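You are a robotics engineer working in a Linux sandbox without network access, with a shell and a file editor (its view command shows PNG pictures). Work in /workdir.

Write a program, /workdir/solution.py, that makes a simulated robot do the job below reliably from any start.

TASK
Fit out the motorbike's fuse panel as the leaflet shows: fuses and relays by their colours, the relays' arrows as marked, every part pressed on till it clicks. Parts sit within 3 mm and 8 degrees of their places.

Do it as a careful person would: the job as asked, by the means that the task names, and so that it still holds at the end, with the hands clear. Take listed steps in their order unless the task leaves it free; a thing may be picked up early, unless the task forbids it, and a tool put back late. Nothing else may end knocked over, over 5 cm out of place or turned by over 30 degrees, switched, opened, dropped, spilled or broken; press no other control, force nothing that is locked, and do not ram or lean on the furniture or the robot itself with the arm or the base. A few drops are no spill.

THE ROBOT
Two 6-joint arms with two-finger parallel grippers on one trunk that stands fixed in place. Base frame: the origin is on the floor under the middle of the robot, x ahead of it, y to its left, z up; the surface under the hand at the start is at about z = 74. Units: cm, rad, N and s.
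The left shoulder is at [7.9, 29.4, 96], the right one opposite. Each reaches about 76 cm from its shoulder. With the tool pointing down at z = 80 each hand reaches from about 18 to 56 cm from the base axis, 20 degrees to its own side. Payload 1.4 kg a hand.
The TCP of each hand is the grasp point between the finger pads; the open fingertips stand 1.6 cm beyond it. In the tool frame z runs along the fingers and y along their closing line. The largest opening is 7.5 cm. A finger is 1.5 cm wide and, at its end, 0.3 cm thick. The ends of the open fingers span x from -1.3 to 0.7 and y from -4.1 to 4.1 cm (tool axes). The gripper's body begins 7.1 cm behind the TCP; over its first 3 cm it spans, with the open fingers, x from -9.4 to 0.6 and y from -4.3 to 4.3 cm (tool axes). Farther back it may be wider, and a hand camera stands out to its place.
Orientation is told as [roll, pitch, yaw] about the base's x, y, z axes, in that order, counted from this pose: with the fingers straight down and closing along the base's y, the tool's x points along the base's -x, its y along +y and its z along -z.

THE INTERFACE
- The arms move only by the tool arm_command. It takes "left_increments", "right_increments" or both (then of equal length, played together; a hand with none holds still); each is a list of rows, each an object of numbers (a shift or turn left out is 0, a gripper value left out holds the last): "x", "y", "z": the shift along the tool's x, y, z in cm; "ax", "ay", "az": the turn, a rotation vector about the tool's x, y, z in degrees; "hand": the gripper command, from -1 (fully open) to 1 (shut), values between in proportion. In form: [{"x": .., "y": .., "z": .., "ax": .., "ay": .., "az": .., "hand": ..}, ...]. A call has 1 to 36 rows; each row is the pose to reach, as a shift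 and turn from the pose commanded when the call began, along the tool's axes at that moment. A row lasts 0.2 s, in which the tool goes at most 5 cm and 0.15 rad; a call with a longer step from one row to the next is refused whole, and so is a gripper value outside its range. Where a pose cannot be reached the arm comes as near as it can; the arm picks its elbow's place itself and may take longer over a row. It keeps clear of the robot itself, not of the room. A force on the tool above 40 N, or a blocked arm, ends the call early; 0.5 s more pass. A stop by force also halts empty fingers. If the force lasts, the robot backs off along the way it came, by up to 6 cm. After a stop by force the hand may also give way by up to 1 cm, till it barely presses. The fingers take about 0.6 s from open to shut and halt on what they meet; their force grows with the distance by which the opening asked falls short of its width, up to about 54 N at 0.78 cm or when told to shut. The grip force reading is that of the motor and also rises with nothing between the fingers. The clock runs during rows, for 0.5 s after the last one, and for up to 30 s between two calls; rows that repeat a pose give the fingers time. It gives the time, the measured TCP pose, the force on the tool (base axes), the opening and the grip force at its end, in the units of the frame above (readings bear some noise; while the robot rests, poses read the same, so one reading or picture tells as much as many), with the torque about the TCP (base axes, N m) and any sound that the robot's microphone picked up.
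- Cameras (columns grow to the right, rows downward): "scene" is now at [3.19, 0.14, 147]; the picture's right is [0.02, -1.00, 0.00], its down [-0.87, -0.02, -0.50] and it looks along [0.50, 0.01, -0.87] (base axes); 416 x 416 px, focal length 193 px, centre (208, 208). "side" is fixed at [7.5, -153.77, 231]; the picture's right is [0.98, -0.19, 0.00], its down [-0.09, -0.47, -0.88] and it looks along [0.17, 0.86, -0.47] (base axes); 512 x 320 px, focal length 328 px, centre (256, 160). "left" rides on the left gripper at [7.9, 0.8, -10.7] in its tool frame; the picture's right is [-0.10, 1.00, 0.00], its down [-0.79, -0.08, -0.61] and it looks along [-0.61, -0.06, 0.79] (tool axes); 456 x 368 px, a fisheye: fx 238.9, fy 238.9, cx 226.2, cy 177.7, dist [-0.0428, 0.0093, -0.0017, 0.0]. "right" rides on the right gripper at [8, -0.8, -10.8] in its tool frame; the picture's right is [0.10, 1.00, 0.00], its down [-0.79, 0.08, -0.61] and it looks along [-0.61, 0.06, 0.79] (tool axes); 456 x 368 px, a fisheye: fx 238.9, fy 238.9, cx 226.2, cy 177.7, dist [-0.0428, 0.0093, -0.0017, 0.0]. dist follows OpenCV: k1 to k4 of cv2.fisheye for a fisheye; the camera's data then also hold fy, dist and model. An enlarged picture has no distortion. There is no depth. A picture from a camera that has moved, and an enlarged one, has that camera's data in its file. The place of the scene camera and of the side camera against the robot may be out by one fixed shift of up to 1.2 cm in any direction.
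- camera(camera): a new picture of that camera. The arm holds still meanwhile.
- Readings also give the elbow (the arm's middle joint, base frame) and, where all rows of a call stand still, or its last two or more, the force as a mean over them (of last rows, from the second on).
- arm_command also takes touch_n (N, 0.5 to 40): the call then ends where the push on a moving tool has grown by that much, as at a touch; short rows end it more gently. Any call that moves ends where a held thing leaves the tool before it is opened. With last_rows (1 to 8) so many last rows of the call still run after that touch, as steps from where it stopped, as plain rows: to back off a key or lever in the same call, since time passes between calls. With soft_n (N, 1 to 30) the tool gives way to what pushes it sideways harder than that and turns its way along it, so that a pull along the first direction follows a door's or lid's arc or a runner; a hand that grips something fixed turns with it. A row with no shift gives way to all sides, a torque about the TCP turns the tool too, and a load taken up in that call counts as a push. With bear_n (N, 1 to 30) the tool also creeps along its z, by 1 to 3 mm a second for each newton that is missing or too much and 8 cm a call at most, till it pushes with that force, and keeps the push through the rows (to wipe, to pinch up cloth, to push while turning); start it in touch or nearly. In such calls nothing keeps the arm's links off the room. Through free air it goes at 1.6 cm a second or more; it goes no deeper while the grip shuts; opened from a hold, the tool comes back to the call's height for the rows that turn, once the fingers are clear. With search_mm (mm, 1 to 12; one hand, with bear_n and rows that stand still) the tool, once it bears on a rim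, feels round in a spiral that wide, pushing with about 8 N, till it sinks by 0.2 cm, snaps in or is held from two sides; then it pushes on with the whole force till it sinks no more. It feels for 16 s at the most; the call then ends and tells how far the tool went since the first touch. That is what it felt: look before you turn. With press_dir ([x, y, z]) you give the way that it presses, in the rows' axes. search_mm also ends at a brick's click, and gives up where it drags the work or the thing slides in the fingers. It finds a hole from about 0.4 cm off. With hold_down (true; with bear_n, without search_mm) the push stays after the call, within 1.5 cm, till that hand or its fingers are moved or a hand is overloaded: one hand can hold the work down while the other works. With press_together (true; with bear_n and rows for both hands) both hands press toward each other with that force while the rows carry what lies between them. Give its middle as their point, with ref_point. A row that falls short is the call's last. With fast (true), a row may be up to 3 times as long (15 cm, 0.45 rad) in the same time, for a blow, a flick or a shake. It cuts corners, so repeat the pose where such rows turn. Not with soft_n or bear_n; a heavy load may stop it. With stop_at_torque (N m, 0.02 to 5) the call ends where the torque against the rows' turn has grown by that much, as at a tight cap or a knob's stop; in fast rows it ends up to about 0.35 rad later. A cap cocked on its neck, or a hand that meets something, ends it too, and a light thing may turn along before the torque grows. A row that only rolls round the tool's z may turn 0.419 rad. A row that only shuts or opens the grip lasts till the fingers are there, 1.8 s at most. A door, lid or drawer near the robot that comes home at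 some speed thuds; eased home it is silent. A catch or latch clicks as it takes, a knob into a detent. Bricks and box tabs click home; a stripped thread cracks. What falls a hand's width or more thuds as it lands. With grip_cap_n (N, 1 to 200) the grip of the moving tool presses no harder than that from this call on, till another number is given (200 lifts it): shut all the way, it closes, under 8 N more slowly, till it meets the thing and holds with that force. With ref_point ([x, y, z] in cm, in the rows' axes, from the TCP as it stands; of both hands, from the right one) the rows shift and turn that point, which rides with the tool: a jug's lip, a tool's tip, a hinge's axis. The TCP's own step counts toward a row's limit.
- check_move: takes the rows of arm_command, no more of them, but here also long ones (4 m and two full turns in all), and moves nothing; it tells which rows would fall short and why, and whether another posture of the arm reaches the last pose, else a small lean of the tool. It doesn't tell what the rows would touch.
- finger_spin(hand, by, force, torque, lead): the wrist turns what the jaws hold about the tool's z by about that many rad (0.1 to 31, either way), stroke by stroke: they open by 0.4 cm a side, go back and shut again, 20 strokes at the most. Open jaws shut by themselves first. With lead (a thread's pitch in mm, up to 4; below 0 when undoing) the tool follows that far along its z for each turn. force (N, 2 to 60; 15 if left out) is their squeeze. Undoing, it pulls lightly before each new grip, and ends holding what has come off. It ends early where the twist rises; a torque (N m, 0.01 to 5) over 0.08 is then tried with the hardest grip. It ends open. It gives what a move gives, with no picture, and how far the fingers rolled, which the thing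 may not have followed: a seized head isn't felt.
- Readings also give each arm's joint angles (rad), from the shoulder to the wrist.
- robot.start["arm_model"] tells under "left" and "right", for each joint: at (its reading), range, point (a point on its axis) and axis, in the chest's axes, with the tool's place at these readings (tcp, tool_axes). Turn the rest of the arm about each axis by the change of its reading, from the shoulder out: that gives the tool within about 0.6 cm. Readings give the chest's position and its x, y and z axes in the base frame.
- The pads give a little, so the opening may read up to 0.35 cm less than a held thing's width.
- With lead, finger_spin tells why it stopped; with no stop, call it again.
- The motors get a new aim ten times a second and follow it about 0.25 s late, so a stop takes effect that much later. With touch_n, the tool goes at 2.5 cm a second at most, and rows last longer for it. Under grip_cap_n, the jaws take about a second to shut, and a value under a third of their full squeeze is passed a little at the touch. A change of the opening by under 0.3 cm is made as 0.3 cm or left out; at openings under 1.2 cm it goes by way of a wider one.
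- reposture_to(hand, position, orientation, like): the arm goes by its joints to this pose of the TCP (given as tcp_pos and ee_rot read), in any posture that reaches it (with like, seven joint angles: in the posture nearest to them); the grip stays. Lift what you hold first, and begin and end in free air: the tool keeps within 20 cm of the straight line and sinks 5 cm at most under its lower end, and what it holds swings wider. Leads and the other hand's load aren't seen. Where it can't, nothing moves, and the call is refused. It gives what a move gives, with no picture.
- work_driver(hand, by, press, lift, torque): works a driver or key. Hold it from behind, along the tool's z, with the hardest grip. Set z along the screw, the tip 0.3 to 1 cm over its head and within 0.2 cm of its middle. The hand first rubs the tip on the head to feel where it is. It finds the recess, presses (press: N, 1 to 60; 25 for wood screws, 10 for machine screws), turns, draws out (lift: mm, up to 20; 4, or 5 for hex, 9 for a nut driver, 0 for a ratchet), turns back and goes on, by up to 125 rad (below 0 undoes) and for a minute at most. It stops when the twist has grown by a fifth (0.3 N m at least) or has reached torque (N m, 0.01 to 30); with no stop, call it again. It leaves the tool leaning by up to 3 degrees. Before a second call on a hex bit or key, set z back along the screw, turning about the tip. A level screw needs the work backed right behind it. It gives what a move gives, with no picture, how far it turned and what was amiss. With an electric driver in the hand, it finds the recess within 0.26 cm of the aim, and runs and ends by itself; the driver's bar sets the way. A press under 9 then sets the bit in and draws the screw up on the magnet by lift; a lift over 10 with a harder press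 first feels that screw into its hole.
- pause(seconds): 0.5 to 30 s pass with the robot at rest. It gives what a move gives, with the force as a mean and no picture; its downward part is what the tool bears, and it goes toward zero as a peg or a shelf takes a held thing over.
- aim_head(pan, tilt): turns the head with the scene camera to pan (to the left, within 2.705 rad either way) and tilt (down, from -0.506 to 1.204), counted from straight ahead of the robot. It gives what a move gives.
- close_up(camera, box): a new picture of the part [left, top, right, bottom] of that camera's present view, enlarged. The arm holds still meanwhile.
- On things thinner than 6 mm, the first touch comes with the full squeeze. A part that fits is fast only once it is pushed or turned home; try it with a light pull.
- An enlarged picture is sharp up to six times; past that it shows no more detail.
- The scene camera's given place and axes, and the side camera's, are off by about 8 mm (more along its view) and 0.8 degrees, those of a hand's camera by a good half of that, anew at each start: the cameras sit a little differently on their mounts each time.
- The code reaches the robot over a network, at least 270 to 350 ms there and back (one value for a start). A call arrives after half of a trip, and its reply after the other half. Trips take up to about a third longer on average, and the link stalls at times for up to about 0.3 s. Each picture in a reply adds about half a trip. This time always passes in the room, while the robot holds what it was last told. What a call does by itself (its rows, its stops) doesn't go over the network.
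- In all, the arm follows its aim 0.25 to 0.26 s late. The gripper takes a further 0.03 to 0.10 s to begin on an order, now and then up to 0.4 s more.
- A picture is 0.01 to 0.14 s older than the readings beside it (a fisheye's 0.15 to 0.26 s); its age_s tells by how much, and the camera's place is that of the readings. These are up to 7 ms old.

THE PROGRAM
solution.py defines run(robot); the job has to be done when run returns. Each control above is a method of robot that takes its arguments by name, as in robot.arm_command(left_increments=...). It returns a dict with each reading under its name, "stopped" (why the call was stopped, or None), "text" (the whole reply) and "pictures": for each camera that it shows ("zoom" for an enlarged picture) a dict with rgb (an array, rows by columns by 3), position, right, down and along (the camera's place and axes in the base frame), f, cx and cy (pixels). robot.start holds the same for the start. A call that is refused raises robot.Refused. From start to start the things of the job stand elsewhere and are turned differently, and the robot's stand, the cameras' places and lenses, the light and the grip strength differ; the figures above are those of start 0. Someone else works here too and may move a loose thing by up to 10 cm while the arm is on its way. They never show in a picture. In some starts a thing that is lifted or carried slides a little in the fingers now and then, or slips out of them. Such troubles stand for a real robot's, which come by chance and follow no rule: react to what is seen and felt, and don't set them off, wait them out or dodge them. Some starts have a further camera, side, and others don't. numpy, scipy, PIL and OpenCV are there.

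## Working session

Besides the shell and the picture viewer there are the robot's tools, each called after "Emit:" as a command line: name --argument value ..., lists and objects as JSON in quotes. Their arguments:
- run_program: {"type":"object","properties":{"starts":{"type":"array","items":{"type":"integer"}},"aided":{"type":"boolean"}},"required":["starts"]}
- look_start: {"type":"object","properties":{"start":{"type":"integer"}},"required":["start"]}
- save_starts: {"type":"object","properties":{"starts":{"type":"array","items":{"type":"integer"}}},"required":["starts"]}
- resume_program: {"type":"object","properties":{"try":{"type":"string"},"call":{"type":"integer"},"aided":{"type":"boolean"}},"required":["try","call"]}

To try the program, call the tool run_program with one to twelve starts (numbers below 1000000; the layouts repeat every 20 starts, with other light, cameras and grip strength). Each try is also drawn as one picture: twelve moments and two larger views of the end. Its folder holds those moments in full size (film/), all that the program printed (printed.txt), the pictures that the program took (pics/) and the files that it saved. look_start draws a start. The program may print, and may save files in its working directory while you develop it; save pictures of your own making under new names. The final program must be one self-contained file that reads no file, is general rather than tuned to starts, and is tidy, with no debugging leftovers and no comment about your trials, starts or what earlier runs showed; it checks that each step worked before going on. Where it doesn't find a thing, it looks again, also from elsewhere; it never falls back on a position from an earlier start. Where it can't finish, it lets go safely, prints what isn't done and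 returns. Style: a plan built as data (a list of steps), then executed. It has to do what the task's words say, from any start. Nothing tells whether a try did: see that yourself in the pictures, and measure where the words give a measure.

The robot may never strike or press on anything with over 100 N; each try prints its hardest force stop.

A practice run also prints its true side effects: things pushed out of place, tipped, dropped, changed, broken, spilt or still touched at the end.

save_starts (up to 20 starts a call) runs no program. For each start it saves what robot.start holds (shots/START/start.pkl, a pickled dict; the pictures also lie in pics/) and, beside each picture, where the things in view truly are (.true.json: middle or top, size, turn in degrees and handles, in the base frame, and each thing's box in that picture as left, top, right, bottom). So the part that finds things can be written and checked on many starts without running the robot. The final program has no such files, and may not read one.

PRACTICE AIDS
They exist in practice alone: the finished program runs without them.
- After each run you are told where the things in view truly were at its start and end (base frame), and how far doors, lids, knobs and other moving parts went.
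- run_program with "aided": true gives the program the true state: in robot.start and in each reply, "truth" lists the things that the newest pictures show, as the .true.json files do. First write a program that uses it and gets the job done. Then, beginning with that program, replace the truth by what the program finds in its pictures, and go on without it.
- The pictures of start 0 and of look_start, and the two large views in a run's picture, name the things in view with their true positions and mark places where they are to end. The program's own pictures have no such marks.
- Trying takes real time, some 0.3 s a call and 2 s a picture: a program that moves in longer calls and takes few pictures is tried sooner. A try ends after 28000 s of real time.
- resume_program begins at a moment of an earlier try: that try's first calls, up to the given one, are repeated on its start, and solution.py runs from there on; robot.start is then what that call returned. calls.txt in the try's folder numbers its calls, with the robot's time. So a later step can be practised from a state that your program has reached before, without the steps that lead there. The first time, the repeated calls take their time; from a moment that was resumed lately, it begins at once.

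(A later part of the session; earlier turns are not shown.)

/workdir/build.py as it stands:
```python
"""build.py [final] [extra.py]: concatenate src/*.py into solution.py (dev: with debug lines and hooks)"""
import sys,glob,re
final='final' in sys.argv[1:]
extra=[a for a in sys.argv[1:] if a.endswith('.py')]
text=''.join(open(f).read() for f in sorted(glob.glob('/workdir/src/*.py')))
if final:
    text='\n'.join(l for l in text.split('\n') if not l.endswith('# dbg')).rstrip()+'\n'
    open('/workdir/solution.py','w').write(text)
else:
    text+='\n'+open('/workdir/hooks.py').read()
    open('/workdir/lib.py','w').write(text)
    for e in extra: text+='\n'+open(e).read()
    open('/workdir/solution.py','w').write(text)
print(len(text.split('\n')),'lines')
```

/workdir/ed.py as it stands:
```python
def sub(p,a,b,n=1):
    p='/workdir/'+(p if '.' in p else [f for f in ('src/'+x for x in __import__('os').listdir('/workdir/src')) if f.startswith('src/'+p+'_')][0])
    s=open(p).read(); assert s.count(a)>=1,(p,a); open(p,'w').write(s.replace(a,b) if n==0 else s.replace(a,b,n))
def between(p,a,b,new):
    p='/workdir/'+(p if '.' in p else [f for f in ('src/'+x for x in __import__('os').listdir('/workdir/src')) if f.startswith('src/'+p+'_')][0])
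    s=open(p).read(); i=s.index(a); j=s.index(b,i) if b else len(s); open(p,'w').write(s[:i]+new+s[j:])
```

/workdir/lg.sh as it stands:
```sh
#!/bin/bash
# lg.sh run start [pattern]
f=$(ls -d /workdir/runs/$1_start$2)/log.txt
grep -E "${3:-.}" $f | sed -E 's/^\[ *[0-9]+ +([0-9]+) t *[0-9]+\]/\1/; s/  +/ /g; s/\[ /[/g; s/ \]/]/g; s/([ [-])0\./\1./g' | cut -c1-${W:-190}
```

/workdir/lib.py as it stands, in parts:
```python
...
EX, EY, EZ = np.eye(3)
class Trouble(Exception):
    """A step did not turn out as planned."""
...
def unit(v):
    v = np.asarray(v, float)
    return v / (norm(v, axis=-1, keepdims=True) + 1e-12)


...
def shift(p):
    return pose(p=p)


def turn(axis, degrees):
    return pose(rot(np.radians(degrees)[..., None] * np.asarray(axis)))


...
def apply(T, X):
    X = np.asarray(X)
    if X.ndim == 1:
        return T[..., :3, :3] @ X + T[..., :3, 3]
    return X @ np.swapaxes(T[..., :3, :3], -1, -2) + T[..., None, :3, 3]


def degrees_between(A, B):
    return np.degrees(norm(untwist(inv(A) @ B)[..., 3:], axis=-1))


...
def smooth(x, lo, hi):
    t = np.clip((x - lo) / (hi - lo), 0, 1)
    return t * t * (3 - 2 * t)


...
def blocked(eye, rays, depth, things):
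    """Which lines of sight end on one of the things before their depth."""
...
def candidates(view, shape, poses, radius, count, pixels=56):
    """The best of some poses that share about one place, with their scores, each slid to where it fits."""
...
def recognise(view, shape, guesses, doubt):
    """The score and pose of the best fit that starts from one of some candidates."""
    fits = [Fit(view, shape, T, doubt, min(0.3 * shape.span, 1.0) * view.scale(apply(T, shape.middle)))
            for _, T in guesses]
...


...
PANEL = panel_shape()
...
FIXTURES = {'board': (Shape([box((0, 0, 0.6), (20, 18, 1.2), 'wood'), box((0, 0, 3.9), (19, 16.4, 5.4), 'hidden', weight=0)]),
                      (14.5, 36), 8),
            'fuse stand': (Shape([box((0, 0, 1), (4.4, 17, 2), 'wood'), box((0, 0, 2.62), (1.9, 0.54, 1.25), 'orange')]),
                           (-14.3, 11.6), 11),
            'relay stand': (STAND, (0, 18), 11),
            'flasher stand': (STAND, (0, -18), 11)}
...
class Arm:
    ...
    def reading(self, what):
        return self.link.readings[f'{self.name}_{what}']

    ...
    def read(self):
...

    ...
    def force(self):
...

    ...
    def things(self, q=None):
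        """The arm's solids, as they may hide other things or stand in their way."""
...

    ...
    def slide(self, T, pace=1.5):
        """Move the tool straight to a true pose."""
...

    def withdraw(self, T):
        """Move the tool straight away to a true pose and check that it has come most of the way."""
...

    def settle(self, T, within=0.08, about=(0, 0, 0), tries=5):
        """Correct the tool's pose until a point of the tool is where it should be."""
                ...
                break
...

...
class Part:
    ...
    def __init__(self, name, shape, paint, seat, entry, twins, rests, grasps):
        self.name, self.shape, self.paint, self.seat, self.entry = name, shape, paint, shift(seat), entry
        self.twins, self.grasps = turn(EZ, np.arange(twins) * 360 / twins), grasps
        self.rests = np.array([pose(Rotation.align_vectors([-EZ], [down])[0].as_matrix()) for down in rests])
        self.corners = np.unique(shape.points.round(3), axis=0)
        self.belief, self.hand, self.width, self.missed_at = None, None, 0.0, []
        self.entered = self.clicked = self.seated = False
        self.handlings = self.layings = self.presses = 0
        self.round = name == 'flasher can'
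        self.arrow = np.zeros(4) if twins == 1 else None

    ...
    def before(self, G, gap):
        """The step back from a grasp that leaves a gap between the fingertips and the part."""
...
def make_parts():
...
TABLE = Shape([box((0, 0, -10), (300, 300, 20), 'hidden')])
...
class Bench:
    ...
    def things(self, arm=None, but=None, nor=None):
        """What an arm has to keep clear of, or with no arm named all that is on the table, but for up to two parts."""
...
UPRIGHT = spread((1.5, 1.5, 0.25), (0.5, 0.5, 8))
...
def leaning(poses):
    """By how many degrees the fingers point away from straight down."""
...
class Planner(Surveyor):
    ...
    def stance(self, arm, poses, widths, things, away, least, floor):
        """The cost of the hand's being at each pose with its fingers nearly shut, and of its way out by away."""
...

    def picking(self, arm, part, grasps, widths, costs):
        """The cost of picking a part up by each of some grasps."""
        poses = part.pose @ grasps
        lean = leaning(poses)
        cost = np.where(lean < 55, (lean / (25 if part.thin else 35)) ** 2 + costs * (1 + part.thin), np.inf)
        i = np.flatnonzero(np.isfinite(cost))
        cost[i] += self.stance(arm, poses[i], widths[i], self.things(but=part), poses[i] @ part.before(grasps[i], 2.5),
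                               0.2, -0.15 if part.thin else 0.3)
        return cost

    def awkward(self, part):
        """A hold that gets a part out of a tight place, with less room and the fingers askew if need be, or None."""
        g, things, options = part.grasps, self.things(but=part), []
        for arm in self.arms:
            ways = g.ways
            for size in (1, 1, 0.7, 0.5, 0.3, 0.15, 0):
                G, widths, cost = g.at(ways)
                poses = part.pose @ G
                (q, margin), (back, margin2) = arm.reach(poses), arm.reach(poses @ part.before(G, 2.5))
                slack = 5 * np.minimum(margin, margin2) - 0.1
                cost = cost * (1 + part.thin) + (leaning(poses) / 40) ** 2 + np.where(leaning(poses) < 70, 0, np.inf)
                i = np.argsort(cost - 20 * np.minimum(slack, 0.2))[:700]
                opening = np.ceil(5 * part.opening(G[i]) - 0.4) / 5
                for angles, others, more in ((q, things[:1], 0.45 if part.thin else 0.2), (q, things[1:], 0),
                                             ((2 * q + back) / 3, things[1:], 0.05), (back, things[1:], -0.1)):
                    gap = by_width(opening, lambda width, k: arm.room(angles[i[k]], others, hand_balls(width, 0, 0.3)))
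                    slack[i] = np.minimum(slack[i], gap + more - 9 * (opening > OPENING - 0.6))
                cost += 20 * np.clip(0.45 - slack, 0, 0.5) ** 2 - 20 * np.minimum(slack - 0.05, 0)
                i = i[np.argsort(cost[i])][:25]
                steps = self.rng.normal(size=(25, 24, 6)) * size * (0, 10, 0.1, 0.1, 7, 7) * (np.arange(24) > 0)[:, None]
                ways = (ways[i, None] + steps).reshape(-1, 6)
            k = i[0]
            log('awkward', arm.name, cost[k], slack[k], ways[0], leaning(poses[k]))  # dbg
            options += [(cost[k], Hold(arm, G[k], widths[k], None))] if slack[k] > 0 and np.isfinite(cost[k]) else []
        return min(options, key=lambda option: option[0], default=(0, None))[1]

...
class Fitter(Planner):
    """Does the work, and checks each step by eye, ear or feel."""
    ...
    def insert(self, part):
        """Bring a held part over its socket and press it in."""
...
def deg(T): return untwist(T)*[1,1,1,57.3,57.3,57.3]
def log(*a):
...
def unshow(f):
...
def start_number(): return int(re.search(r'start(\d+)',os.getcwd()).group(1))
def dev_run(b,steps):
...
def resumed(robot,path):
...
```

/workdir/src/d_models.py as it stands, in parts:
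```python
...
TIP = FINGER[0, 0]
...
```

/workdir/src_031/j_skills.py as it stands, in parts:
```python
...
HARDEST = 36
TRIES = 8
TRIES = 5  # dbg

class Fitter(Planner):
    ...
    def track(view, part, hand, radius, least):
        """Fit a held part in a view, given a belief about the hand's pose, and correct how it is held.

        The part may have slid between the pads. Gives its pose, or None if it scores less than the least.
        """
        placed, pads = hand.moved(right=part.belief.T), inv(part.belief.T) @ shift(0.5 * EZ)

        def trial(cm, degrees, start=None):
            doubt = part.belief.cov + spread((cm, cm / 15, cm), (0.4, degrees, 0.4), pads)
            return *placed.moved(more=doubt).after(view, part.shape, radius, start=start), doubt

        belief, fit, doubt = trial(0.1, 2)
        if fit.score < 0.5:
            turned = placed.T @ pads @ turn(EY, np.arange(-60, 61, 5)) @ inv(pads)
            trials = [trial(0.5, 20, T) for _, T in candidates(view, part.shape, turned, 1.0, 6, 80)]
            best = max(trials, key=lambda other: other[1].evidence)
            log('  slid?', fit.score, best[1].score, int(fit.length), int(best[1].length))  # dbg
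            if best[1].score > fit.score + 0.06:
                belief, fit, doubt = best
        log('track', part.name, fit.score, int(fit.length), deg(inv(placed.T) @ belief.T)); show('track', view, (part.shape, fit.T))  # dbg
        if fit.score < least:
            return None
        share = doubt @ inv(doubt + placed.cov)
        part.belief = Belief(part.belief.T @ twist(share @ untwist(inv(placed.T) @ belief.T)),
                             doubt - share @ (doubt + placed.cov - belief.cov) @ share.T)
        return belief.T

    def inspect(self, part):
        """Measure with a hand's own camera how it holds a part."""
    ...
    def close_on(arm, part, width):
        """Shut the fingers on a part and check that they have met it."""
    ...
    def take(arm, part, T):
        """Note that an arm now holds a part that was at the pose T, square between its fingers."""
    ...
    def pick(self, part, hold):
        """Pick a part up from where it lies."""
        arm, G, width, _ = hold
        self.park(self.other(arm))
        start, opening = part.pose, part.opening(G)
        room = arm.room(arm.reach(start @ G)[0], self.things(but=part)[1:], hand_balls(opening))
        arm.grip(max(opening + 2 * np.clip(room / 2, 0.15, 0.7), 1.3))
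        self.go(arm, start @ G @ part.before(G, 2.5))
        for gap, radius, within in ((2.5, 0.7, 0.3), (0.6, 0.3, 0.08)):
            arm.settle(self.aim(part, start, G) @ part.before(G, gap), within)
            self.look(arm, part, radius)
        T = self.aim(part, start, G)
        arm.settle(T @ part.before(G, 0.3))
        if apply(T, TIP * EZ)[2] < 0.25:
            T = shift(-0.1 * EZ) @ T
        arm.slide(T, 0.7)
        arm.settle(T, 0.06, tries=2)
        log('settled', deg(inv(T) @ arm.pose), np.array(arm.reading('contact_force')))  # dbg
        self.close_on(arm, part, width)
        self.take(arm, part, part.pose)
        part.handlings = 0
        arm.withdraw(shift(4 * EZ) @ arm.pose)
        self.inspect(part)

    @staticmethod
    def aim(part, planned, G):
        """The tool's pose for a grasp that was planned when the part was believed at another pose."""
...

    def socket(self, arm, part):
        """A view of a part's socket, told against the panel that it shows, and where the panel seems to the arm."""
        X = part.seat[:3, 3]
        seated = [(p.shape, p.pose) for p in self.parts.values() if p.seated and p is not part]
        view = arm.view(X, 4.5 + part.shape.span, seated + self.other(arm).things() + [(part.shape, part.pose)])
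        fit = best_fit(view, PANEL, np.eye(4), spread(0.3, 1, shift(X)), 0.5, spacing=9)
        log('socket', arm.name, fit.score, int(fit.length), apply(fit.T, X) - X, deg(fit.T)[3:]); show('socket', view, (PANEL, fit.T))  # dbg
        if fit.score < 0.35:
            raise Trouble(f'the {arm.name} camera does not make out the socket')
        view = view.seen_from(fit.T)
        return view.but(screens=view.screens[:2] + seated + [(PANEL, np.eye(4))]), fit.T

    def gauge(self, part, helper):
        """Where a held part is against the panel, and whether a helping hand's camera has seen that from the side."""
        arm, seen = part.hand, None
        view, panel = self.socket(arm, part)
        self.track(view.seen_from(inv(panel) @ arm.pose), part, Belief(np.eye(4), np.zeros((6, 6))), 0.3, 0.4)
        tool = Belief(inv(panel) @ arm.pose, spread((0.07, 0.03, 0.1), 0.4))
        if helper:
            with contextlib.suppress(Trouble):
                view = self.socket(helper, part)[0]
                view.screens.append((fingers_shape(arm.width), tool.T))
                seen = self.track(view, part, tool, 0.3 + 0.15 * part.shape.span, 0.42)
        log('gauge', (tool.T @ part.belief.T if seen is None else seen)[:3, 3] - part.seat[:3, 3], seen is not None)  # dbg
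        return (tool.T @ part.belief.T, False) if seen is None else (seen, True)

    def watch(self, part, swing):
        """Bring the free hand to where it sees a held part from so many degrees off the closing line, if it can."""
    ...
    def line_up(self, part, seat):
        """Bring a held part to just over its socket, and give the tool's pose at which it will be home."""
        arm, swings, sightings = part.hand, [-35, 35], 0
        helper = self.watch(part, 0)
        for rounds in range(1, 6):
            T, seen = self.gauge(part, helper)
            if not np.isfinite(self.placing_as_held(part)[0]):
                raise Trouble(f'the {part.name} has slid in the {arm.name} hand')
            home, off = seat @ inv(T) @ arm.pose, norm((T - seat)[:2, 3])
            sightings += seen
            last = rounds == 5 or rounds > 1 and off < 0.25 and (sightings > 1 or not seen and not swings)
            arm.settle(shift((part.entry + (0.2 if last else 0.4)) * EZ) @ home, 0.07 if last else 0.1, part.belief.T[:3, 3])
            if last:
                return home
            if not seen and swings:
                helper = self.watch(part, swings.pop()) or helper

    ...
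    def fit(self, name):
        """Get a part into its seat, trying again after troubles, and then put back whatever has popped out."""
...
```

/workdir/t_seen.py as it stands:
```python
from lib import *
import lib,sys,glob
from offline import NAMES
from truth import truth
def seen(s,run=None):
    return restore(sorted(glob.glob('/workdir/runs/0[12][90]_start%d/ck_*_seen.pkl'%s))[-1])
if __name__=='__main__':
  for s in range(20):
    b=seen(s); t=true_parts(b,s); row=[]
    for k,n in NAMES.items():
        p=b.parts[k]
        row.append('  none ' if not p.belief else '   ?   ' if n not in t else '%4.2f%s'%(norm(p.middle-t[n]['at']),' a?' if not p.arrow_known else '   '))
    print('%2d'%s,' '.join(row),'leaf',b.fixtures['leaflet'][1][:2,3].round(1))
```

View /tmp/m.png

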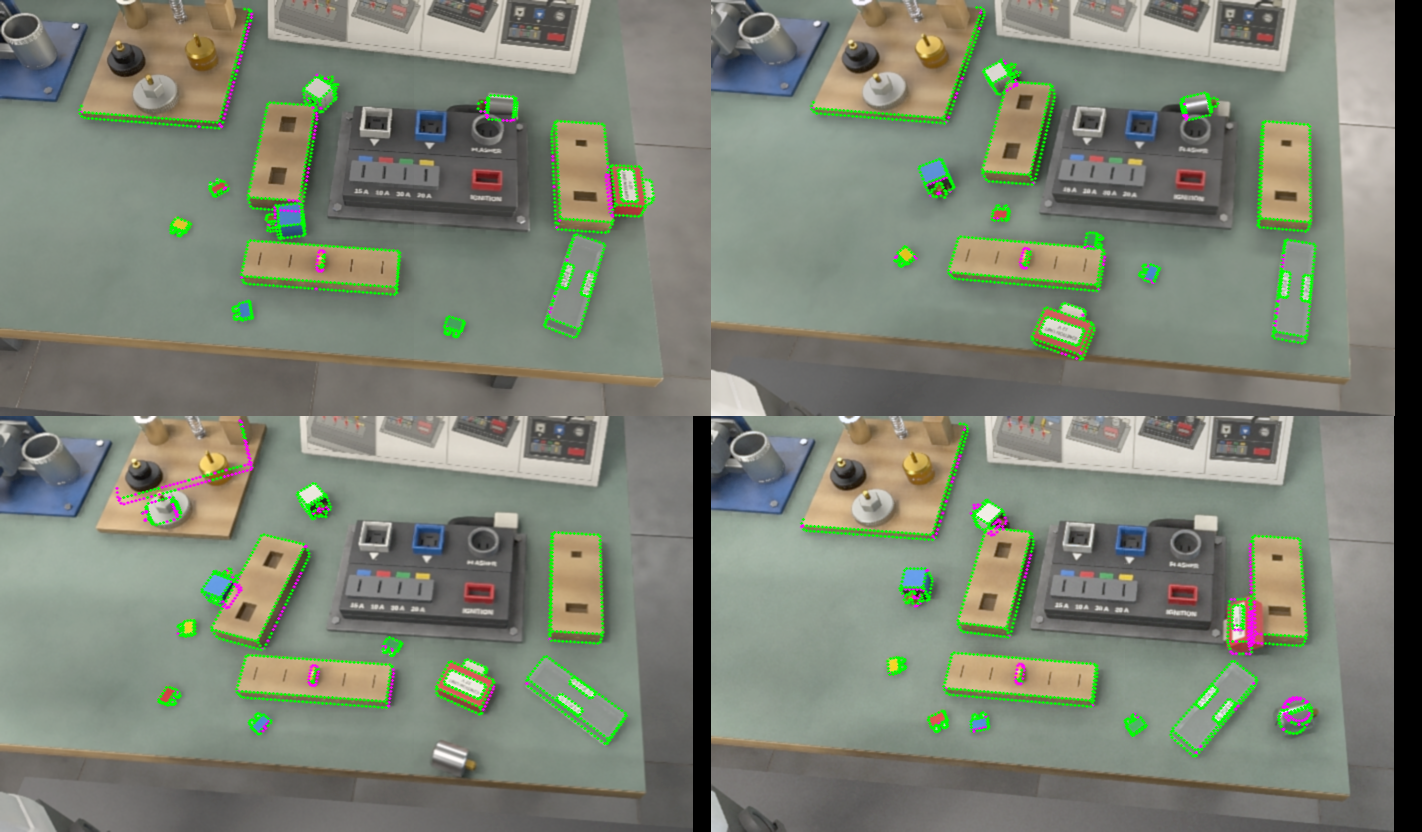

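```bash
cd /workdir; cat > /tmp/t6.py <<'E'
import sys,glob; sys.path.insert(0,'/workdir')
import lib; from lib import *
for f in open('/tmp/sv.txt').read().split()[10:17]:
    v,_=unshow(f); v.screens=[(TABLE,np.eye(4)),(PANEL,np.eye(4))]
    shape,around,radius=FIXTURES['board']
    poses = shift((*around, 0)) @ turn(EZ, np.arange(-45, 46, 3))
    c=candidates(v, shape, poses, radius, 4, 4 * shape.span + 30)
    print(f,[(round(float(s),2),deg(T)[[0,1,5]].round(1).tolist(),round(float(recognise(v,shape,[(s,T)],UPRIGHT)[0]),2)) for s,T in c], recognise(v,shape,[(0,poses[15])],UPRIGHT)[0])
E
python3 /tmp/t6.py; grep -h "fixture board" runs/024_start23/log.txt runs/031*/log.txt | cut -c17-
```

```text
runs/031_start38/d002_survey.pkl [(0.34, [14.9, 36.1, 6.0], 0.63), (0.32, [22.9, 39.3, 18.0], 0.32), (0.31, [23.4, 39.1, 21.0], 0.24), (0.31, [21.6, 38.9, 15.0], 0.3)] 0.636080620618368
runs/031_start39/d002_survey.pkl [(0.48, [14.5, 36.0, 0.0], 0.8), (0.44, [14.5, 36.0, -3.0], 0.8), (0.43, [25.8, 38.8, 15.0], 0.25), (0.42, [14.9, 36.1, 3.0], 0.8)] 0.7961217743143694
runs/024_start20/d002_survey.pkl [(0.5, [14.5, 36.0, 0.0], 0.8), (0.43, [14.5, 36.0, 3.0], 0.8), (0.38, [24.0, 38.4, 21.0], 0.23), (0.36, [14.5, 36.0, -3.0], 0.8)] 0.8033943095359483
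runs/024_start21/d002_survey.pkl [(0.34, [21.2, 38.8, 18.0], 0.25), (0.33, [21.1, 39.1, 15.0], 0.22), (0.33, [22.9, 39.8, 21.0], 0.29), (0.32, [14.5, 36.3, 0.0], 0.69)] 0.6872349977477249
runs/024_start22/d002_survey.pkl [(0.32, [23.7, 39.1, 21.0], 0.25), (0.32, [21.9, 38.5, 18.0], 0.31), (0.32, [15.3, 36.6, 9.0], 0.71), (0.32, [14.5, 36.3, 0.0], 0.69)] 0.6903251215145834
runs/024_start23/d002_survey.pkl [(0.34, [23.2, 39.5, 21.0], 0.24), (0.33, [21.4, 38.6, 15.0], 0.27), (0.33, [22.7, 39.7, 18.0], 0.32), (0.33, [15.3, 37.3, 9.0], 0.31)] 0.6535684430441918
runs/024_start24/d002_survey.pkl [(0.38, [23.2, 39.0, 24.0], 0.33), (0.38, [23.7, 39.2, 21.0], 0.33), (0.35, [22.3, 39.0, 18.0], 0.29), (0.35, [17.5, 36.0, 30.0], 0.15)] 0.5300056151733746
 fixture board 0.29 [22.44 40.25 -0.01  0.02 -0.01 28.05]
 fixture board 0.29 [22.15 39.82  0.02  0.03  0.01 24.56]
 fixture board 0.29 [22.11 39.84  0.01  0.03  0.01 23.44]
 fixture board 0.29 [22.16 39.78  0.02  0.04  0.01 23.56]
 fixture board 0.29 [22.11 39.78  0.03  0.04  0.02 23.8 ]
 fixture board 0.29 [22.23 39.88  0.01  0.01 -0.   24.96]
 fixture board 0.27 [22.2  39.86  0.01  0.02  0.   24.88]
 fixture board 0.7 [14.38 35.95 -0.05 -0.05  0.02  0.09]
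 fixture board 0.45 [14.47 36.03 -0.01  0.09  0.02  1.65]
 fixture board 0.71 [14.33 35.82 -0.01 -0.16  0.12 -0.74]
 fixture board 0.7 [14.37 36.   -0.03 -0.03  0.02  0.07]
 fixture board 0.74 [14.38 35.99 -0.05 -0.05  0.    0.05]
 fixture board 0.7 [14.39 36.06 -0.03 -0.04  0.01  0.01]
 fixture board 0.73 [14.39 36.06 -0.02 -0.01  0.03  0.05]
 fixture board 0.79 [14.41 36.05 -0.04 -0.02 -0.    0.08]
 fixture board 0.75 [14.41 36.07 -0.02 -0.04 -0.02  0.07]
 fixture board 0.7 [14.41 36.14 -0.01  0.01  0.03  0.08]
 fixture board 0.63 [14.41 36.14 -0.    0.04  0.03  0.1 ]
 fixture board 0.8 [14.42 35.99 -0.05 -0.09  0.02 -0.13]
```

```bash
cd /workdir; python3 - <<'E'
import sys; sys.path.insert(0,'/workdir')
from ed import *
sub('h','''                poses = shift((*around, 0)) @ turn(EZ, np.arange(-45, 46, 3))
                score, T = recognise(clear, shape, candidates(clear, shape, poses, radius, 4, 4 * shape.span + 30), UPRIGHT)
''','''                middle = shift((*around, 0))
                guesses = candidates(clear, shape, middle @ turn(EZ, np.arange(-45, 46, 3)), radius, 4, 4 * shape.span + 30)
                score, T = recognise(clear, shape, guesses + [(0, middle)], UPRIGHT)
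''')
# picking
between('i','    def picking(self','    def awkward','''    def picking(self, arm, part, grasps, widths, costs):
        """The cost of picking a part up by each of some grasps. Each grasp that has failed makes for more caution."""
        poses, caution = part.pose @ grasps, min(len(part.failures), 2)
        lean = leaning(poses)
        cost = np.where(lean < 55, (lean / (22 if part.thin else 35)) ** 2 + costs * (1 + part.thin), np.inf)
        i = np.flatnonzero(np.isfinite(cost))
        cost[i] += self.stance(arm, poses[i], widths[i], self.things(but=part), poses[i] @ part.before(grasps[i], 2.5),
                               0.2 + 0.15 * caution, -0.15 if part.thin else 0.3)
        return (cost + self.misgivings(arm, part, poses)) * (1 + caution / 2)

    def misgivings(self, arm, part, poses):
        """The cost of poses for picking that leave the camera no sight of the part, or are like one that has failed."""
        eyes = (poses @ shift(-1.5 * EZ) @ arm.eye)[:, :3, 3]
        return (2.0 * blocked(part.middle, unit(eyes - part.middle), 12, self.things(but=part)[2:])
                + sum(3 * smooth(degrees_between(T, poses), 40, 10) for T in part.failures))

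''')
sub('i','''                cost = cost * (1 + part.thin) + (leaning(poses) / 40) ** 2 + np.where(leaning(poses) < 70, 0, np.inf)
''','''                cost = cost * (1 + part.thin) + (leaning(poses) / 40) ** 2 + np.where(leaning(poses) < 70, 0, np.inf)
                cost += self.misgivings(arm, part, poses)
''')
sub('f',"self.belief, self.hand, self.width, self.missed_at = None, None, 0.0, []","self.belief, self.hand, self.width, self.missed_at, self.failures = None, None, 0.0, [], []")
sub('f',"self.round = name == 'flasher can'","self.round, self.clear = name == 'flasher can', name == 'lid'")
between('j','''        T = self.aim(part, start, G)
        arm.settle(T @ part.before(G, 0.3))''','''        arm.withdraw(shift(4 * EZ) @ arm.pose)
        self.inspect(part)''','''        T = self.aim(part, start, G)
        part.failures.append(T)
        arm.settle(T @ part.before(G, 0.3))
        arm.slide(T, 0.7)
        flat = part.thin and apply(T, TIP * EZ)[2] < apply(part.pose, part.corners)[:, 2].min() + 0.55
        for deeper in (0, 0.15, 0.3, 0.45, 0.6) if flat else (0, 0):
            if arm.force[2] < 6:
                arm.settle(shift(-deeper * EZ) @ T, 0.06, tries=1)
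        log('settled', deg(inv(T) @ arm.pose), np.array(arm.reading('contact_force')))  # dbg
        self.close_on(arm, part, width)
        self.take(arm, part, part.pose)
        part.handlings, part.failures = 0, []
''')
sub('j','''        """Pick a part up from where it lies."""''','''        """Pick a part up from where it lies; for a flat one the fingertips go down till they touch what it lies on."""''')
sub('j','''    def socket(self, arm, part):''','''    def socket(self, arm, part, least=0.35):''')
sub('j','''        if fit.score < 0.35:
            raise Trouble(f'the {arm.name} camera does not make out the socket')''','''        if fit.score < least:
            raise Trouble(f'the {arm.name} camera does not make out the socket')''')
sub('j','view = self.socket(helper, part)[0]','view = self.socket(helper, part, 0.5)[0]')
sub('j','''        arm, swings, sightings = part.hand, [-35, 35], 0
        helper = self.watch(part, 0)
''','''        arm, sightings = part.hand, 0
        swings = [] if part.clear and not part.presses else [-35, 35, 0]
        helper = self.watch(part, swings.pop()) if swings else None
''')
sub('j','TRIES = 8\nTRIES = 5  # dbg','TRIES = 10\nTRIES = 7  # dbg')
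E
python3 build.py; sed -n '/def pick/,/def aim/p' src/j_skills.py
```

```text
2205 lines
    def pick(self, part, hold):
        """Pick a part up from where it lies; for a flat one the fingertips go down till they touch what it lies on."""
        arm, G, width, _ = hold
        self.park(self.other(arm))
        start, opening = part.pose, part.opening(G)
        room = arm.room(arm.reach(start @ G)[0], self.things(but=part)[1:], hand_balls(opening))
        arm.grip(max(opening + 2 * np.clip(room / 2, 0.15, 0.7), 1.3))
        self.go(arm, start @ G @ part.before(G, 2.5))
        for gap, radius, within in ((2.5, 0.7, 0.3), (0.6, 0.3, 0.08)):
            arm.settle(self.aim(part, start, G) @ part.before(G, gap), within)
            self.look(arm, part, radius)
        T = self.aim(part, start, G)
        part.failures.append(T)
        arm.settle(T @ part.before(G, 0.3))
        arm.slide(T, 0.7)
        flat = part.thin and apply(T, TIP * EZ)[2] < apply(part.pose, part.corners)[:, 2].min() + 0.55
        for deeper in (0, 0.15, 0.3, 0.45, 0.6) if flat else (0, 0):
            if arm.force[2] < 6:
                arm.settle(shift(-deeper * EZ) @ T, 0.06, tries=1)
        log('settled', deg(inv(T) @ arm.pose), np.array(arm.reading('contact_force')))  # dbg
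        self.close_on(arm, part, width)
        self.take(arm, part, part.pose)
        part.handlings, part.failures = 0, []
        arm.withdraw(shift(4 * EZ) @ arm.pose)
        self.inspect(part)

    @staticmethod
    def aim(part, planned, G):
```

```bash
cd /workdir; python3 - <<'E'
import sys; sys.path.insert(0,'/workdir')
from ed import *
sub('j','''        part.failures.append(T)
        arm.settle(T @ part.before(G, 0.3))
        arm.slide(T, 0.7)
''','''        part.attempts.append(T)
        arm.settle(T @ part.before(G, 0.3))
        touch = max(arm.force[2], 0) + 5
        arm.slide(T, 0.7)
''')
sub('j','if arm.force[2] < 6:','if arm.force[2] < touch:')
sub('j','''        part.handlings, part.failures = 0, []
        arm.withdraw(shift(4 * EZ) @ arm.pose)
        self.inspect(part)
''','''        arm.withdraw(shift(4 * EZ) @ arm.pose)
        self.inspect(part)
        part.handlings, part.attempts = 0, []
''')
sub('i','part.failures','part.attempts',0)
sub('f','self.failures','self.attempts')
E
python3 build.py; (python3 t_real.py "range(0,10)" > /tmp/a.txt 2>&1 & python3 t_real.py "range(10,20)" > /tmp/b.txt 2>&1; wait); cat /tmp/a.txt /tmp/b.txt
```

```text
2206 lines
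 0  4.7/2   5.6/3e  5.0/2e  1.7/2   4.3/2   4.3/2   4.6/2   5.3/2   2.8/1  39s
 1  5.0/3e  5.2/3   3.6/2   1.7/2   4.5/2   3.9/2   inf/1   inf/1   1.3/1  71s 
   red fuse: 0.6 slack 0.40 [  3.  -99.1   1.    0.5  -0.5   0. ] lean 11 
   blue fuse: 0.9 slack 0.30 [   3.  -101.3    0.9    0.4   -0.4   -0.6] lean 11 ; 3.3 slack 0.25 [  2.  101.3   1.   -0.   10.8  -5.1] lean 16
 2  4.5/3   5.2/3e  6.8/3e  2.0/2   6.1/3   8.3/3   6.2/2   3.9/2   0.9/1  69s
 3  5.4/3e  4.7/3   5.9/3e  1.7/2   4.7/2   7.2/2   7.2/2   8.6/2   1.2/1  51s
 4  5.1/3e  6.0/3   3.9/2   2.0/2   6.4/2   inf/1   7.7/2   5.8/3   1.1/1  67s 
   green fuse: 5.5 slack 0.06 [  3.  -88.1   1.1  -0.4  -8.8   0.1] lean 10 ; 7.6 slack 0.04 [  2.  116.7   0.5   0.1   5.7  -8.2] lean 29
 5  5.2/2   5.3/2   8.6/3   1.9/2   4.2/2   4.8/2   6.9/2   5.5/2   1.3/1  36s
 6  9.0/3e  8.1/3e  6.9/3e  5.3/3e  4.3/2   4.6/1   4.6/2   6.1/2   4.1/1  46s
 7  4.6/2   4.6/3   4.3/2   2.3/2   4.2/2   3.9/2  11.4/3e 11.6/3e  1.1/1  67s
 8  6.1/1   5.5/3   7.8/2e  2.2/2   7.3/3   5.7/2   6.6/3   8.0/2   1.1/1  42s
 9  5.1/3   5.3/3   4.6/2   1.0/1   5.4/2   7.2/2   7.5/2   9.4/3e  2.2/1  34s
10  5.6/2   5.7/3   7.0/3e  3.2/2   5.4/2   5.1/2   4.8/2   6.8/2   2.5/1  38s
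11  5.3/3   6.4/3   inf/1   2.2/2   5.2/2   6.4/2  10.7/3e  4.0/2   1.2/1  72s 
   flasher can: 1.7 slack 0.34 [   5.  -108.1    0.6   -0.2    4.4    5.5] lean 25 ; 1.8 slack 0.37 [ 4.  70.9  0.6 -0.1 -8.  -2.8] lean 30
12  5.0/3   2.3/1   9.8/3   2.4/2   5.7/2   4.0/2   8.0/2   6.0/2   1.5/1  38s
13  2.3/1   5.3/3   5.1/2   0.9/1   7.0/3   5.9/2   6.9/2  12.3/3e  1.3/1  53s
14  4.9/3   5.0/3   5.1/2   0.9/1   5.5/2   3.9/2   7.6/2   8.0/3   1.3/1  49s
15  5.4/2   5.8/2   5.7/3e  1.8/2   6.5/2   7.1/3   7.1/2   4.2/2   1.2/1  60s
16  6.6/2   7.9/3   6.6/2   2.9/2   6.1/2   5.2/2   6.5/2   9.1/2   1.2/1  37s
17  4.7/3   5.4/3e  4.8/2   2.1/2   6.2/2   5.1/2   5.7/2   6.6/3   1.7/1  44s
18  4.5/2   4.5/3   4.4/2   1.8/2   4.2/2   4.0/2   6.5/2   inf/1e  2.1/1  56s 
   blue fuse: 7.9 slack -0.02 [   3.  -119.2    0.6   -0.1    5.1    5.8] lean 31 ; 5.0 slack 0.23 [  4.  -20.6   0.8   0.1  -0.5   4.9] lean 22
19  5.0/2   8.7/3   7.8/3e  4.0/3   5.5/2   4.5/2   4.6/2   3.4/1   3.1/1  35s
```

```bash
cd /workdir; ls runs/031_start32/ck*blue_fuse*; cat > x_res.py <<'E'
CASES={30:('031',407,['flasher can']),32:('031',904,['lid']),33:('031',862,['blue fuse']),34:('031',592,['red fuse'])}
def run(robot):
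    import glob
    s=start_number(); r,call,names=CASES[s]
    b=resumed(robot,glob.glob('/workdir/runs/%s_start%d/ck_%03d_*.pkl'%(r,s,call))[0])
    fresh=make_parts()
    for a in b.arms: a.trail=getattr(a,'trail',[])
    for k,p in b.parts.items():
        for key,val in vars(fresh[k]).items():
            if not hasattr(p,key): setattr(p,key,val)
    dev_run(b,[('fit the '+n,Fitter.fit,(n,)) for n in names])
E
N=$(ls runs/031_start32/ck*[0-9]_blue_fuse* | sed -E 's/.*ck_([0-9]+)_.*/\1/'); sed -i "s/904/$N/" x_res.py; echo $N; python3 build.py x_res.py
```

```text
runs/031_start32/ck_891_hover_blue_fuse.pkl
runs/031_start32/ck_905_blue_fuse.pkl
905
2218 lines
```

Emit:
resume_program --try "031_start30" --call 407

```text
start 30: the program ran to its end; ended at 981 s after 113 calls; force stops 0; side effects: none; picture: runs/035_start30/film.png
truly, at the start (base frame, cm): yellow blade fuse middle [40.6, 29.3, 74.3], turned 162.0 degrees; red blade fuse middle [46.5, 26.0, 74.3], turned 44.0 degrees; blue blade fuse middle [30.9, 20.0, 74.3], turned 109.0 degrees; green blade fuse middle [30.9, -2.9, 74.3], turned 168.0 degrees; white relay middle [61.3, 15.1, 75.4], turned 149.0 degrees; blue relay middle [41.8, 16.9, 75.4], turned -77.0 degrees; flasher can middle [59.3, -7.2, 77.1], turned -92.0 degrees; red ignition unit middle [49.2, -23.3, 75.2], turned -179.0 degrees; clear fuse lid middle [36.5, -16.0, 75.2], turned -18.0 degrees; orange blade fuse middle [36.5, 12.0, 76.3], turned -90.0 degrees; fuse stand middle [36.5, 12.0, 75.0], turned -90.0 degrees; relay stand middle [51.0, 18.5, 75.2], turned -90.0 degrees; flasher stand middle [51.0, -17.5, 75.2], turned -90.0 degrees; float chamber lid middle [58.7, 36.2, 77.2], turned -90.0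 degrees; brass float middle [65.2, 31.5, 77.8], turned -90.0 degrees; carburettor parts board middle [65.5, 36.5, 77.0], turned -90.0 degrees
truly, at the end (base frame, cm): yellow blade fuse middle [40.6, 29.3, 74.3], turned 162.0 degrees; red blade fuse middle [46.5, 26.0, 74.3], turned 44.0 degrees; blue blade fuse middle [30.9, 20.0, 74.3], turned 109.0 degrees; green blade fuse middle [30.9, -2.9, 74.3], turned 168.0 degrees; white relay middle [54.6, 7.5, 78.6], turned -90.0 degrees; blue relay middle [54.6, 0.9, 78.6], turned -90.0 degrees; flasher can middle [54.6, -5.9, 78.9], turned 90.0 degrees; red ignition unit middle [49.2, -23.3, 75.2], turned -179.0 degrees; clear fuse lid middle [36.5, -16.0, 75.2], turned -18.0 degrees
```

Emit:
resume_program --try "031_start32" --call 905

```text
start 32: the program ran to its end; ended at 1863 s after 53 calls; force stops 0; side effects: none; picture: runs/036_start32/film.png
truly, at the start (base frame, cm): yellow blade fuse middle [41.9, 29.1, 74.3], turned 33.0 degrees; red blade fuse middle [43.7, 34.1, 74.3], turned -146.0 degrees; blue blade fuse middle [30.3, 16.1, 74.3], turned -67.0 degrees; green blade fuse middle [32.0, 2.1, 74.3], turned 99.0 degrees; white relay middle [52.6, 22.5, 77.4], turned -94.0 degrees; blue relay middle [49.2, 30.4, 75.4], turned -95.0 degrees; flasher can middle [67.1, 4.2, 75.5], turned -156.0 degrees; red ignition unit middle [44.4, -18.3, 75.2], turned -2.0 degrees; clear fuse lid middle [34.1, -13.8, 75.2], turned -177.0 degrees; flasher stand middle [51.0, -12.5, 75.2], turned -90.0 degrees; orange blade fuse middle [36.5, 17.0, 76.3], turned -90.0 degrees; fuse stand middle [36.5, 17.0, 75.0], turned -90.0 degrees; relay stand middle [48.8, 22.8, 75.2],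 turned -94.0 degrees
truly, at the end (base frame, cm): yellow blade fuse middle [47.4, 6.1, 78.7], turned -90.0 degrees; red blade fuse middle [47.4, 10.9, 78.7], turned 90.0 degrees; blue blade fuse middle [47.4, 13.3, 78.7], turned -90.0 degrees; green blade fuse middle [47.4, 8.5, 78.7], turned -90.0 degrees; white relay middle [54.6, 12.5, 78.6], turned -90.0 degrees; blue relay middle [54.6, 5.9, 78.6], turned -90.0 degrees; flasher can middle [54.6, -0.9, 78.9], turned -89.0 degrees; red ignition unit middle [47.4, -0.9, 80.1], turned 91.0 degrees; clear fuse lid middle [47.4, 9.7, 78.8], turned 91.0 degrees; float chamber lid middle [58.7, 41.2, 77.2], turned -90.0 degrees
```

Emit:
resume_program --try "031_start33" --call 862

```text
start 33: the program ran to its end; ended at 1886 s after 149 calls; force stops 0; side effects: none; picture: runs/037_start33/film.png
truly, at the start (base frame, cm): yellow blade fuse middle [39.6, 42.5, 74.3], turned 172.0 degrees; red blade fuse middle [39.0, 37.2, 74.3], turned 48.0 degrees; blue blade fuse middle [41.7, 21.4, 74.3], turned 144.0 degrees; green blade fuse middle [38.3, 10.3, 74.3], turned -171.0 degrees; white relay middle [48.8, 38.0, 75.4], turned 165.0 degrees; blue relay middle [48.3, 30.0, 77.4], turned 86.0 degrees; flasher can middle [57.3, -5.1, 75.5], turned -56.0 degrees; red ignition unit middle [46.1, -2.8, 76.4], turned -147.0 degrees; clear fuse lid middle [35.8, -4.3, 75.2], turned -78.0 degrees; orange blade fuse middle [36.5, 22.0, 76.3], turned -90.0 degrees; fuse stand middle [36.5, 22.0, 75.0], turned -90.0 degrees; flasher stand middle [48.7, -9.5, 75.2], turned -94.0 degrees; relay stand middle [52.1, 29.8, 75.2], turned -94.0 degrees; float chamber lid middle [58.7, 46.2,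 77.2], turned -90.0 degrees
truly, at the end (base frame, cm): yellow blade fuse middle [47.4, 11.1, 78.7], turned -90.0 degrees; red blade fuse middle [47.4, 15.9, 78.7], turned 90.0 degrees; blue blade fuse middle [47.4, 18.3, 78.7], turned -90.0 degrees; green blade fuse middle [47.4, 13.5, 78.7], turned -90.0 degrees; white relay middle [54.6, 17.5, 78.6], turned -90.0 degrees; blue relay middle [54.6, 10.9, 78.6], turned -90.0 degrees; flasher can middle [54.6, 4.1, 78.9], turned 90.0 degrees; red ignition unit middle [47.4, 4.1, 80.1], turned -90.0 degrees; clear fuse lid middle [35.8, -4.3, 75.2], turned -78.0 degrees; float chamber lid middle [58.7, 46.2, 77.2], turned -90.0 degrees; orange blade fuse middle [36.5, 22.0, 76.3], turned -90.0 degrees; fuse stand middle [36.5, 22.0, 75.0], turned -90.0 degrees
```

Emit:
resume_program --try "031_start34" --call 592

```text
start 34: the program ran to its end; ended at 1391 s after 122 calls; force stops 0; side effects: none; picture: runs/038_start34/film.png
truly, at the start (base frame, cm): yellow blade fuse middle [36.4, 29.1, 74.3], turned -118.0 degrees; red blade fuse middle [41.7, 19.6, 74.3], turned -166.0 degrees; blue blade fuse middle [30.9, 20.4, 74.3], turned -155.0 degrees; green blade fuse middle [30.9, -0.3, 74.3], turned 123.0 degrees; white relay middle [62.0, 27.2, 75.4], turned 159.0 degrees; blue relay middle [46.5, 31.4, 75.4], turned 21.0 degrees; flasher can middle [32.6, 5.0, 75.5], turned -7.0 degrees; red ignition unit middle [47.4, -8.6, 76.7], turned 102.0 degrees; clear fuse lid middle [36.8, -7.5, 75.2], turned -93.0 degrees; orange blade fuse middle [36.5, 17.0, 76.3], turned -90.0 degrees; fuse stand middle [36.5, 17.0, 75.0], turned -90.0 degrees; relay stand middle [49.9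, 25.9, 75.2], turned -97.0 degrees; flasher stand middle [54.0, -13.9, 75.2], turned -88.0 degrees; float chamber lid middle [58.7, 41.2, 77.2], turned -90.0 degrees; brass float middle [65.2, 36.5, 77.8], turned -90.0 degrees
truly, at the end (base frame, cm): yellow blade fuse middle [47.4, 6.1, 78.7], turned 90.0 degrees; red blade fuse middle [47.4, 10.9, 78.7], turned -90.0 degrees; blue blade fuse middle [30.9, 20.4, 74.3], turned -155.0 degrees; green blade fuse middle [47.4, 8.5, 78.7], turned 90.0 degrees; white relay middle [54.6, 12.5, 78.6], turned -90.0 degrees; blue relay middle [54.6, 5.9, 78.6], turned -89.0 degrees; flasher can middle [54.6, -0.9, 78.9], turned -91.0 degrees; red ignition unit middle [47.4, -0.9, 80.1], turned 90.0 degrees; clear fuse lid middle [36.8, -7.5, 75.2], turned -93.0 degrees; float chamber lid middle [58.7, 41.2, 77.2], turned -90.0 degrees
```

```bash
cd /workdir; for x in "035 30" "036 32" "037 33" "038 34"; do echo "== $x"; W=170 ./lg.sh $x "TROUBLE|TEXT|STOPPED|chain|awkward|settled|shut|SEATED|resting|eased|confirm"; done
```

```text
== 035 30
417 confirm flasher can [.73 .73] [8.39 -7.61 3.03] [-.04 -1. -.]
417 chain flasher can 6.9 [('right', [-.4, .9, .0], [.0, .0, -1.0], [-.2, .5, 1.3]), ('left', [.0, -.1, 1.0], [1.0, .0, .0], [-.0, -.5, 2.8]), ('right', [.3, .0, -.9], [.
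433 settled [.01 .02 . -.3 .14 -.29] [-5.2 -1.9 -.2]
434 shut right 4.63 4.71 [4.8 3. 3.7]
436 chain flasher can 5.24 [('right', [-.6, .8, .0], [.0, .0, -1.0], [-.1, .6, 1.2]), ('left', [.0, -1.0, .2], [-1.0, .0, .0], [-.0, -1.2, 2.3]), ('right', [.3, .0, -1.0]
454 settled [-.06 -.05 .02 .02 -.02 -.1] [.7 .1 2.]
455 shut left 2.88 3.0 [.7 .3 1.1]
459 chain flasher can 3.83 [('left', [.0, -1.0, .2], [-1.0, .0, .0], [.0, -1.4, 2.3]), ('right', [-.3, .0, -.9], [.0, -1.0, .0], [-.0, .0, 1.9])] [1.2]
478 settled [.03 -.1 -. .06 -.01 .09] [-.4 .3 1.]
479 shut right 2.86 3.0 [.1 -.2 1.9]
512 TEXT arm_command heard: snap
514 eased [.04 .07 -. .05 .02 -.22] [-6.44 -4.53 -5.] snap
518 SEATED flasher can
== 036 32
915 confirm lid [.64 .66] [-17.07 -19.32 1.55] [.01 . 1.]
915 chain lid 1.98 [('left', [.0, .2, -1.0], [-1.0, .0, .0], [-.0, -.3, .5])] []
926 settled [. .02 .09 .08 .08 .02] [-.3 -.8 -.1]
927 shut left 3.42 3.45 [2.8 -3.7 .5]
950 TEXT arm_command heard: snap
952 eased [.06 -.13 -.15 -.3 .42 .21] [4.99 -.88 -.13] snap
956 SEATED lid
== 037 33
872 confirm blue fuse [.8 .83] [-9.52 10.81 .22] [.81 -.59 .01]
872 chain blue fuse inf [] []
872 chain blue fuse 11.71 [('left', [-.1, 1.0, .0], [.0, .0, 1.0], [-.2, .2, .3]), ('right', [.7, .0, .7], [.0, 1.0, .0], [-.6, .0, .6]), ('left', [.0, .0, -1.0], [.0, -1
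883 settled [.07 -.08 -.63 .68 .6 .12] [-5.9 -1.5 17.9]
884 shut left .0 1.9 [-1.1 -3.4 13.9]
884 TROUBLE the left hand missed the blue fuse
896 confirm blue fuse [.81 .81] [-9.43 10.86 .2] [.81 -.59 -.01]
896 chain blue fuse inf [] []
896 chain blue fuse inf [] []
896 awkward left 1.87 .3 [2. 95.07 .82 .72 -.95 -1.08] 4.71
896 awkward right 6.67 .13 [5. 30.6 .71 .08 1.08 .51] 28.68
911 settled [. .02 .06 -.04 -.05 .02] [-1.1 .4 7.5]
912 shut left 1.73 1.87 [-.5 .2 10.2]
914 chain blue fuse inf [] []
914 chain blue fuse inf [] []
914 chain blue fuse 4.34 [('right', [.0, 1.0, -.1], [1.0, .0, .0], [.0, .2, .3]), ('left', [.1, .0, -1.0], [.0, 1.0, .0], [-.2, .0, .8])] [2.0]
914 resting blue fuse [3.81] [-.65 -.76 . -12.12 -2.13 .44] .17
928 confirm blue fuse [.81 .8] [-12.37 -2.3 .47] [-.67 -.74 .01]
928 chain blue fuse 4.45 [('right', [.0, 1.0, -.1], [1.0, .0, .0], [.0, .2, .3]), ('left', [.1, .0, -1.0], [.0, 1.0, .0], [-.2, .0, .8])] [1.9]
950 settled [.15 .07 .28 -.02 .04 -.03] [2.3 2.8 10.7]
951 shut right 1.73 1.87 [2.1 2.2 12.]
953 chain blue fuse 3.89 [('right', [.0, 1.0, -.1], [1.0, .0, .0], [.0, .4, .2]), ('left', [.1, .0, -1.0], [.0, 1.0, .0], [-.2, .0, .8])] [2.5]
972 settled [-.03 -.03 .01 -.01 -.29 -.] [-2.6 1.7 -.1]
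973 shut left .38 .5 [-2.2 .5 .3]
1003 TEXT arm_command heard: snap
1005 eased [.03 .07 .01 .13 -.34 -.15] [-1.99 -.99 .74] snap
1009 SEATED blue fuse
== 038 34
602 confirm red fuse [.82 .8] [-9.6 13.96 .46] [.97 .24 .02]
602 chain red fuse 7.88 [('left', [.0, .9, .3], [-1.0, .0, .0], [.0, .3, -.2]), ('right', [-.6, .0, -.8], [.0, -1.0, .0], [-.2, .0, .8])] [1.8]
615 settled [.16 .07 -.05 -.17 .65 .02] [-4.4 1.7 9.7]
616 shut left .0 1.87 [-2.5 1.3 7.5]
616 TROUBLE the left hand missed the red fuse
628 confirm red fuse [.76 .76] [-8.17 16.56 .28] [.22 .97 .03]
628 chain red fuse 5.94 [('left', [.0, 1.0, .0], [1.0, .0, .0], [.0, .2, .4]), ('right', [-.6, .0, -.8], [.0, -1.0, .0], [-.1, .0, .8])] [1.4]
644 settled [-.03 -.07 .19 .1 . .17] [-3.2 .3 8.7]
645 shut left 1.74 1.87 [-2.4 -.2 8.9]
647 chain red fuse 4.63 [('left', [.0, 1.0, .0], [1.0, .0, .0], [-.0, .4, .3]), ('right', [.5, .0, -.8], [.0, 1.0, .0], [.2, .0, .7])] [1.2]
667 settled [.09 .14 . -.35 .07 .26] [.6 .3 -.7]
668 shut right .42 .5 [.4 -1.2 -.6]
706 TEXT arm_command heard: snap
708 eased [-.11 -.22 .01 -1.19 -2.13 1.57] [-2.98 -4.7 -1.34] snap
712 SEATED red fuse
```

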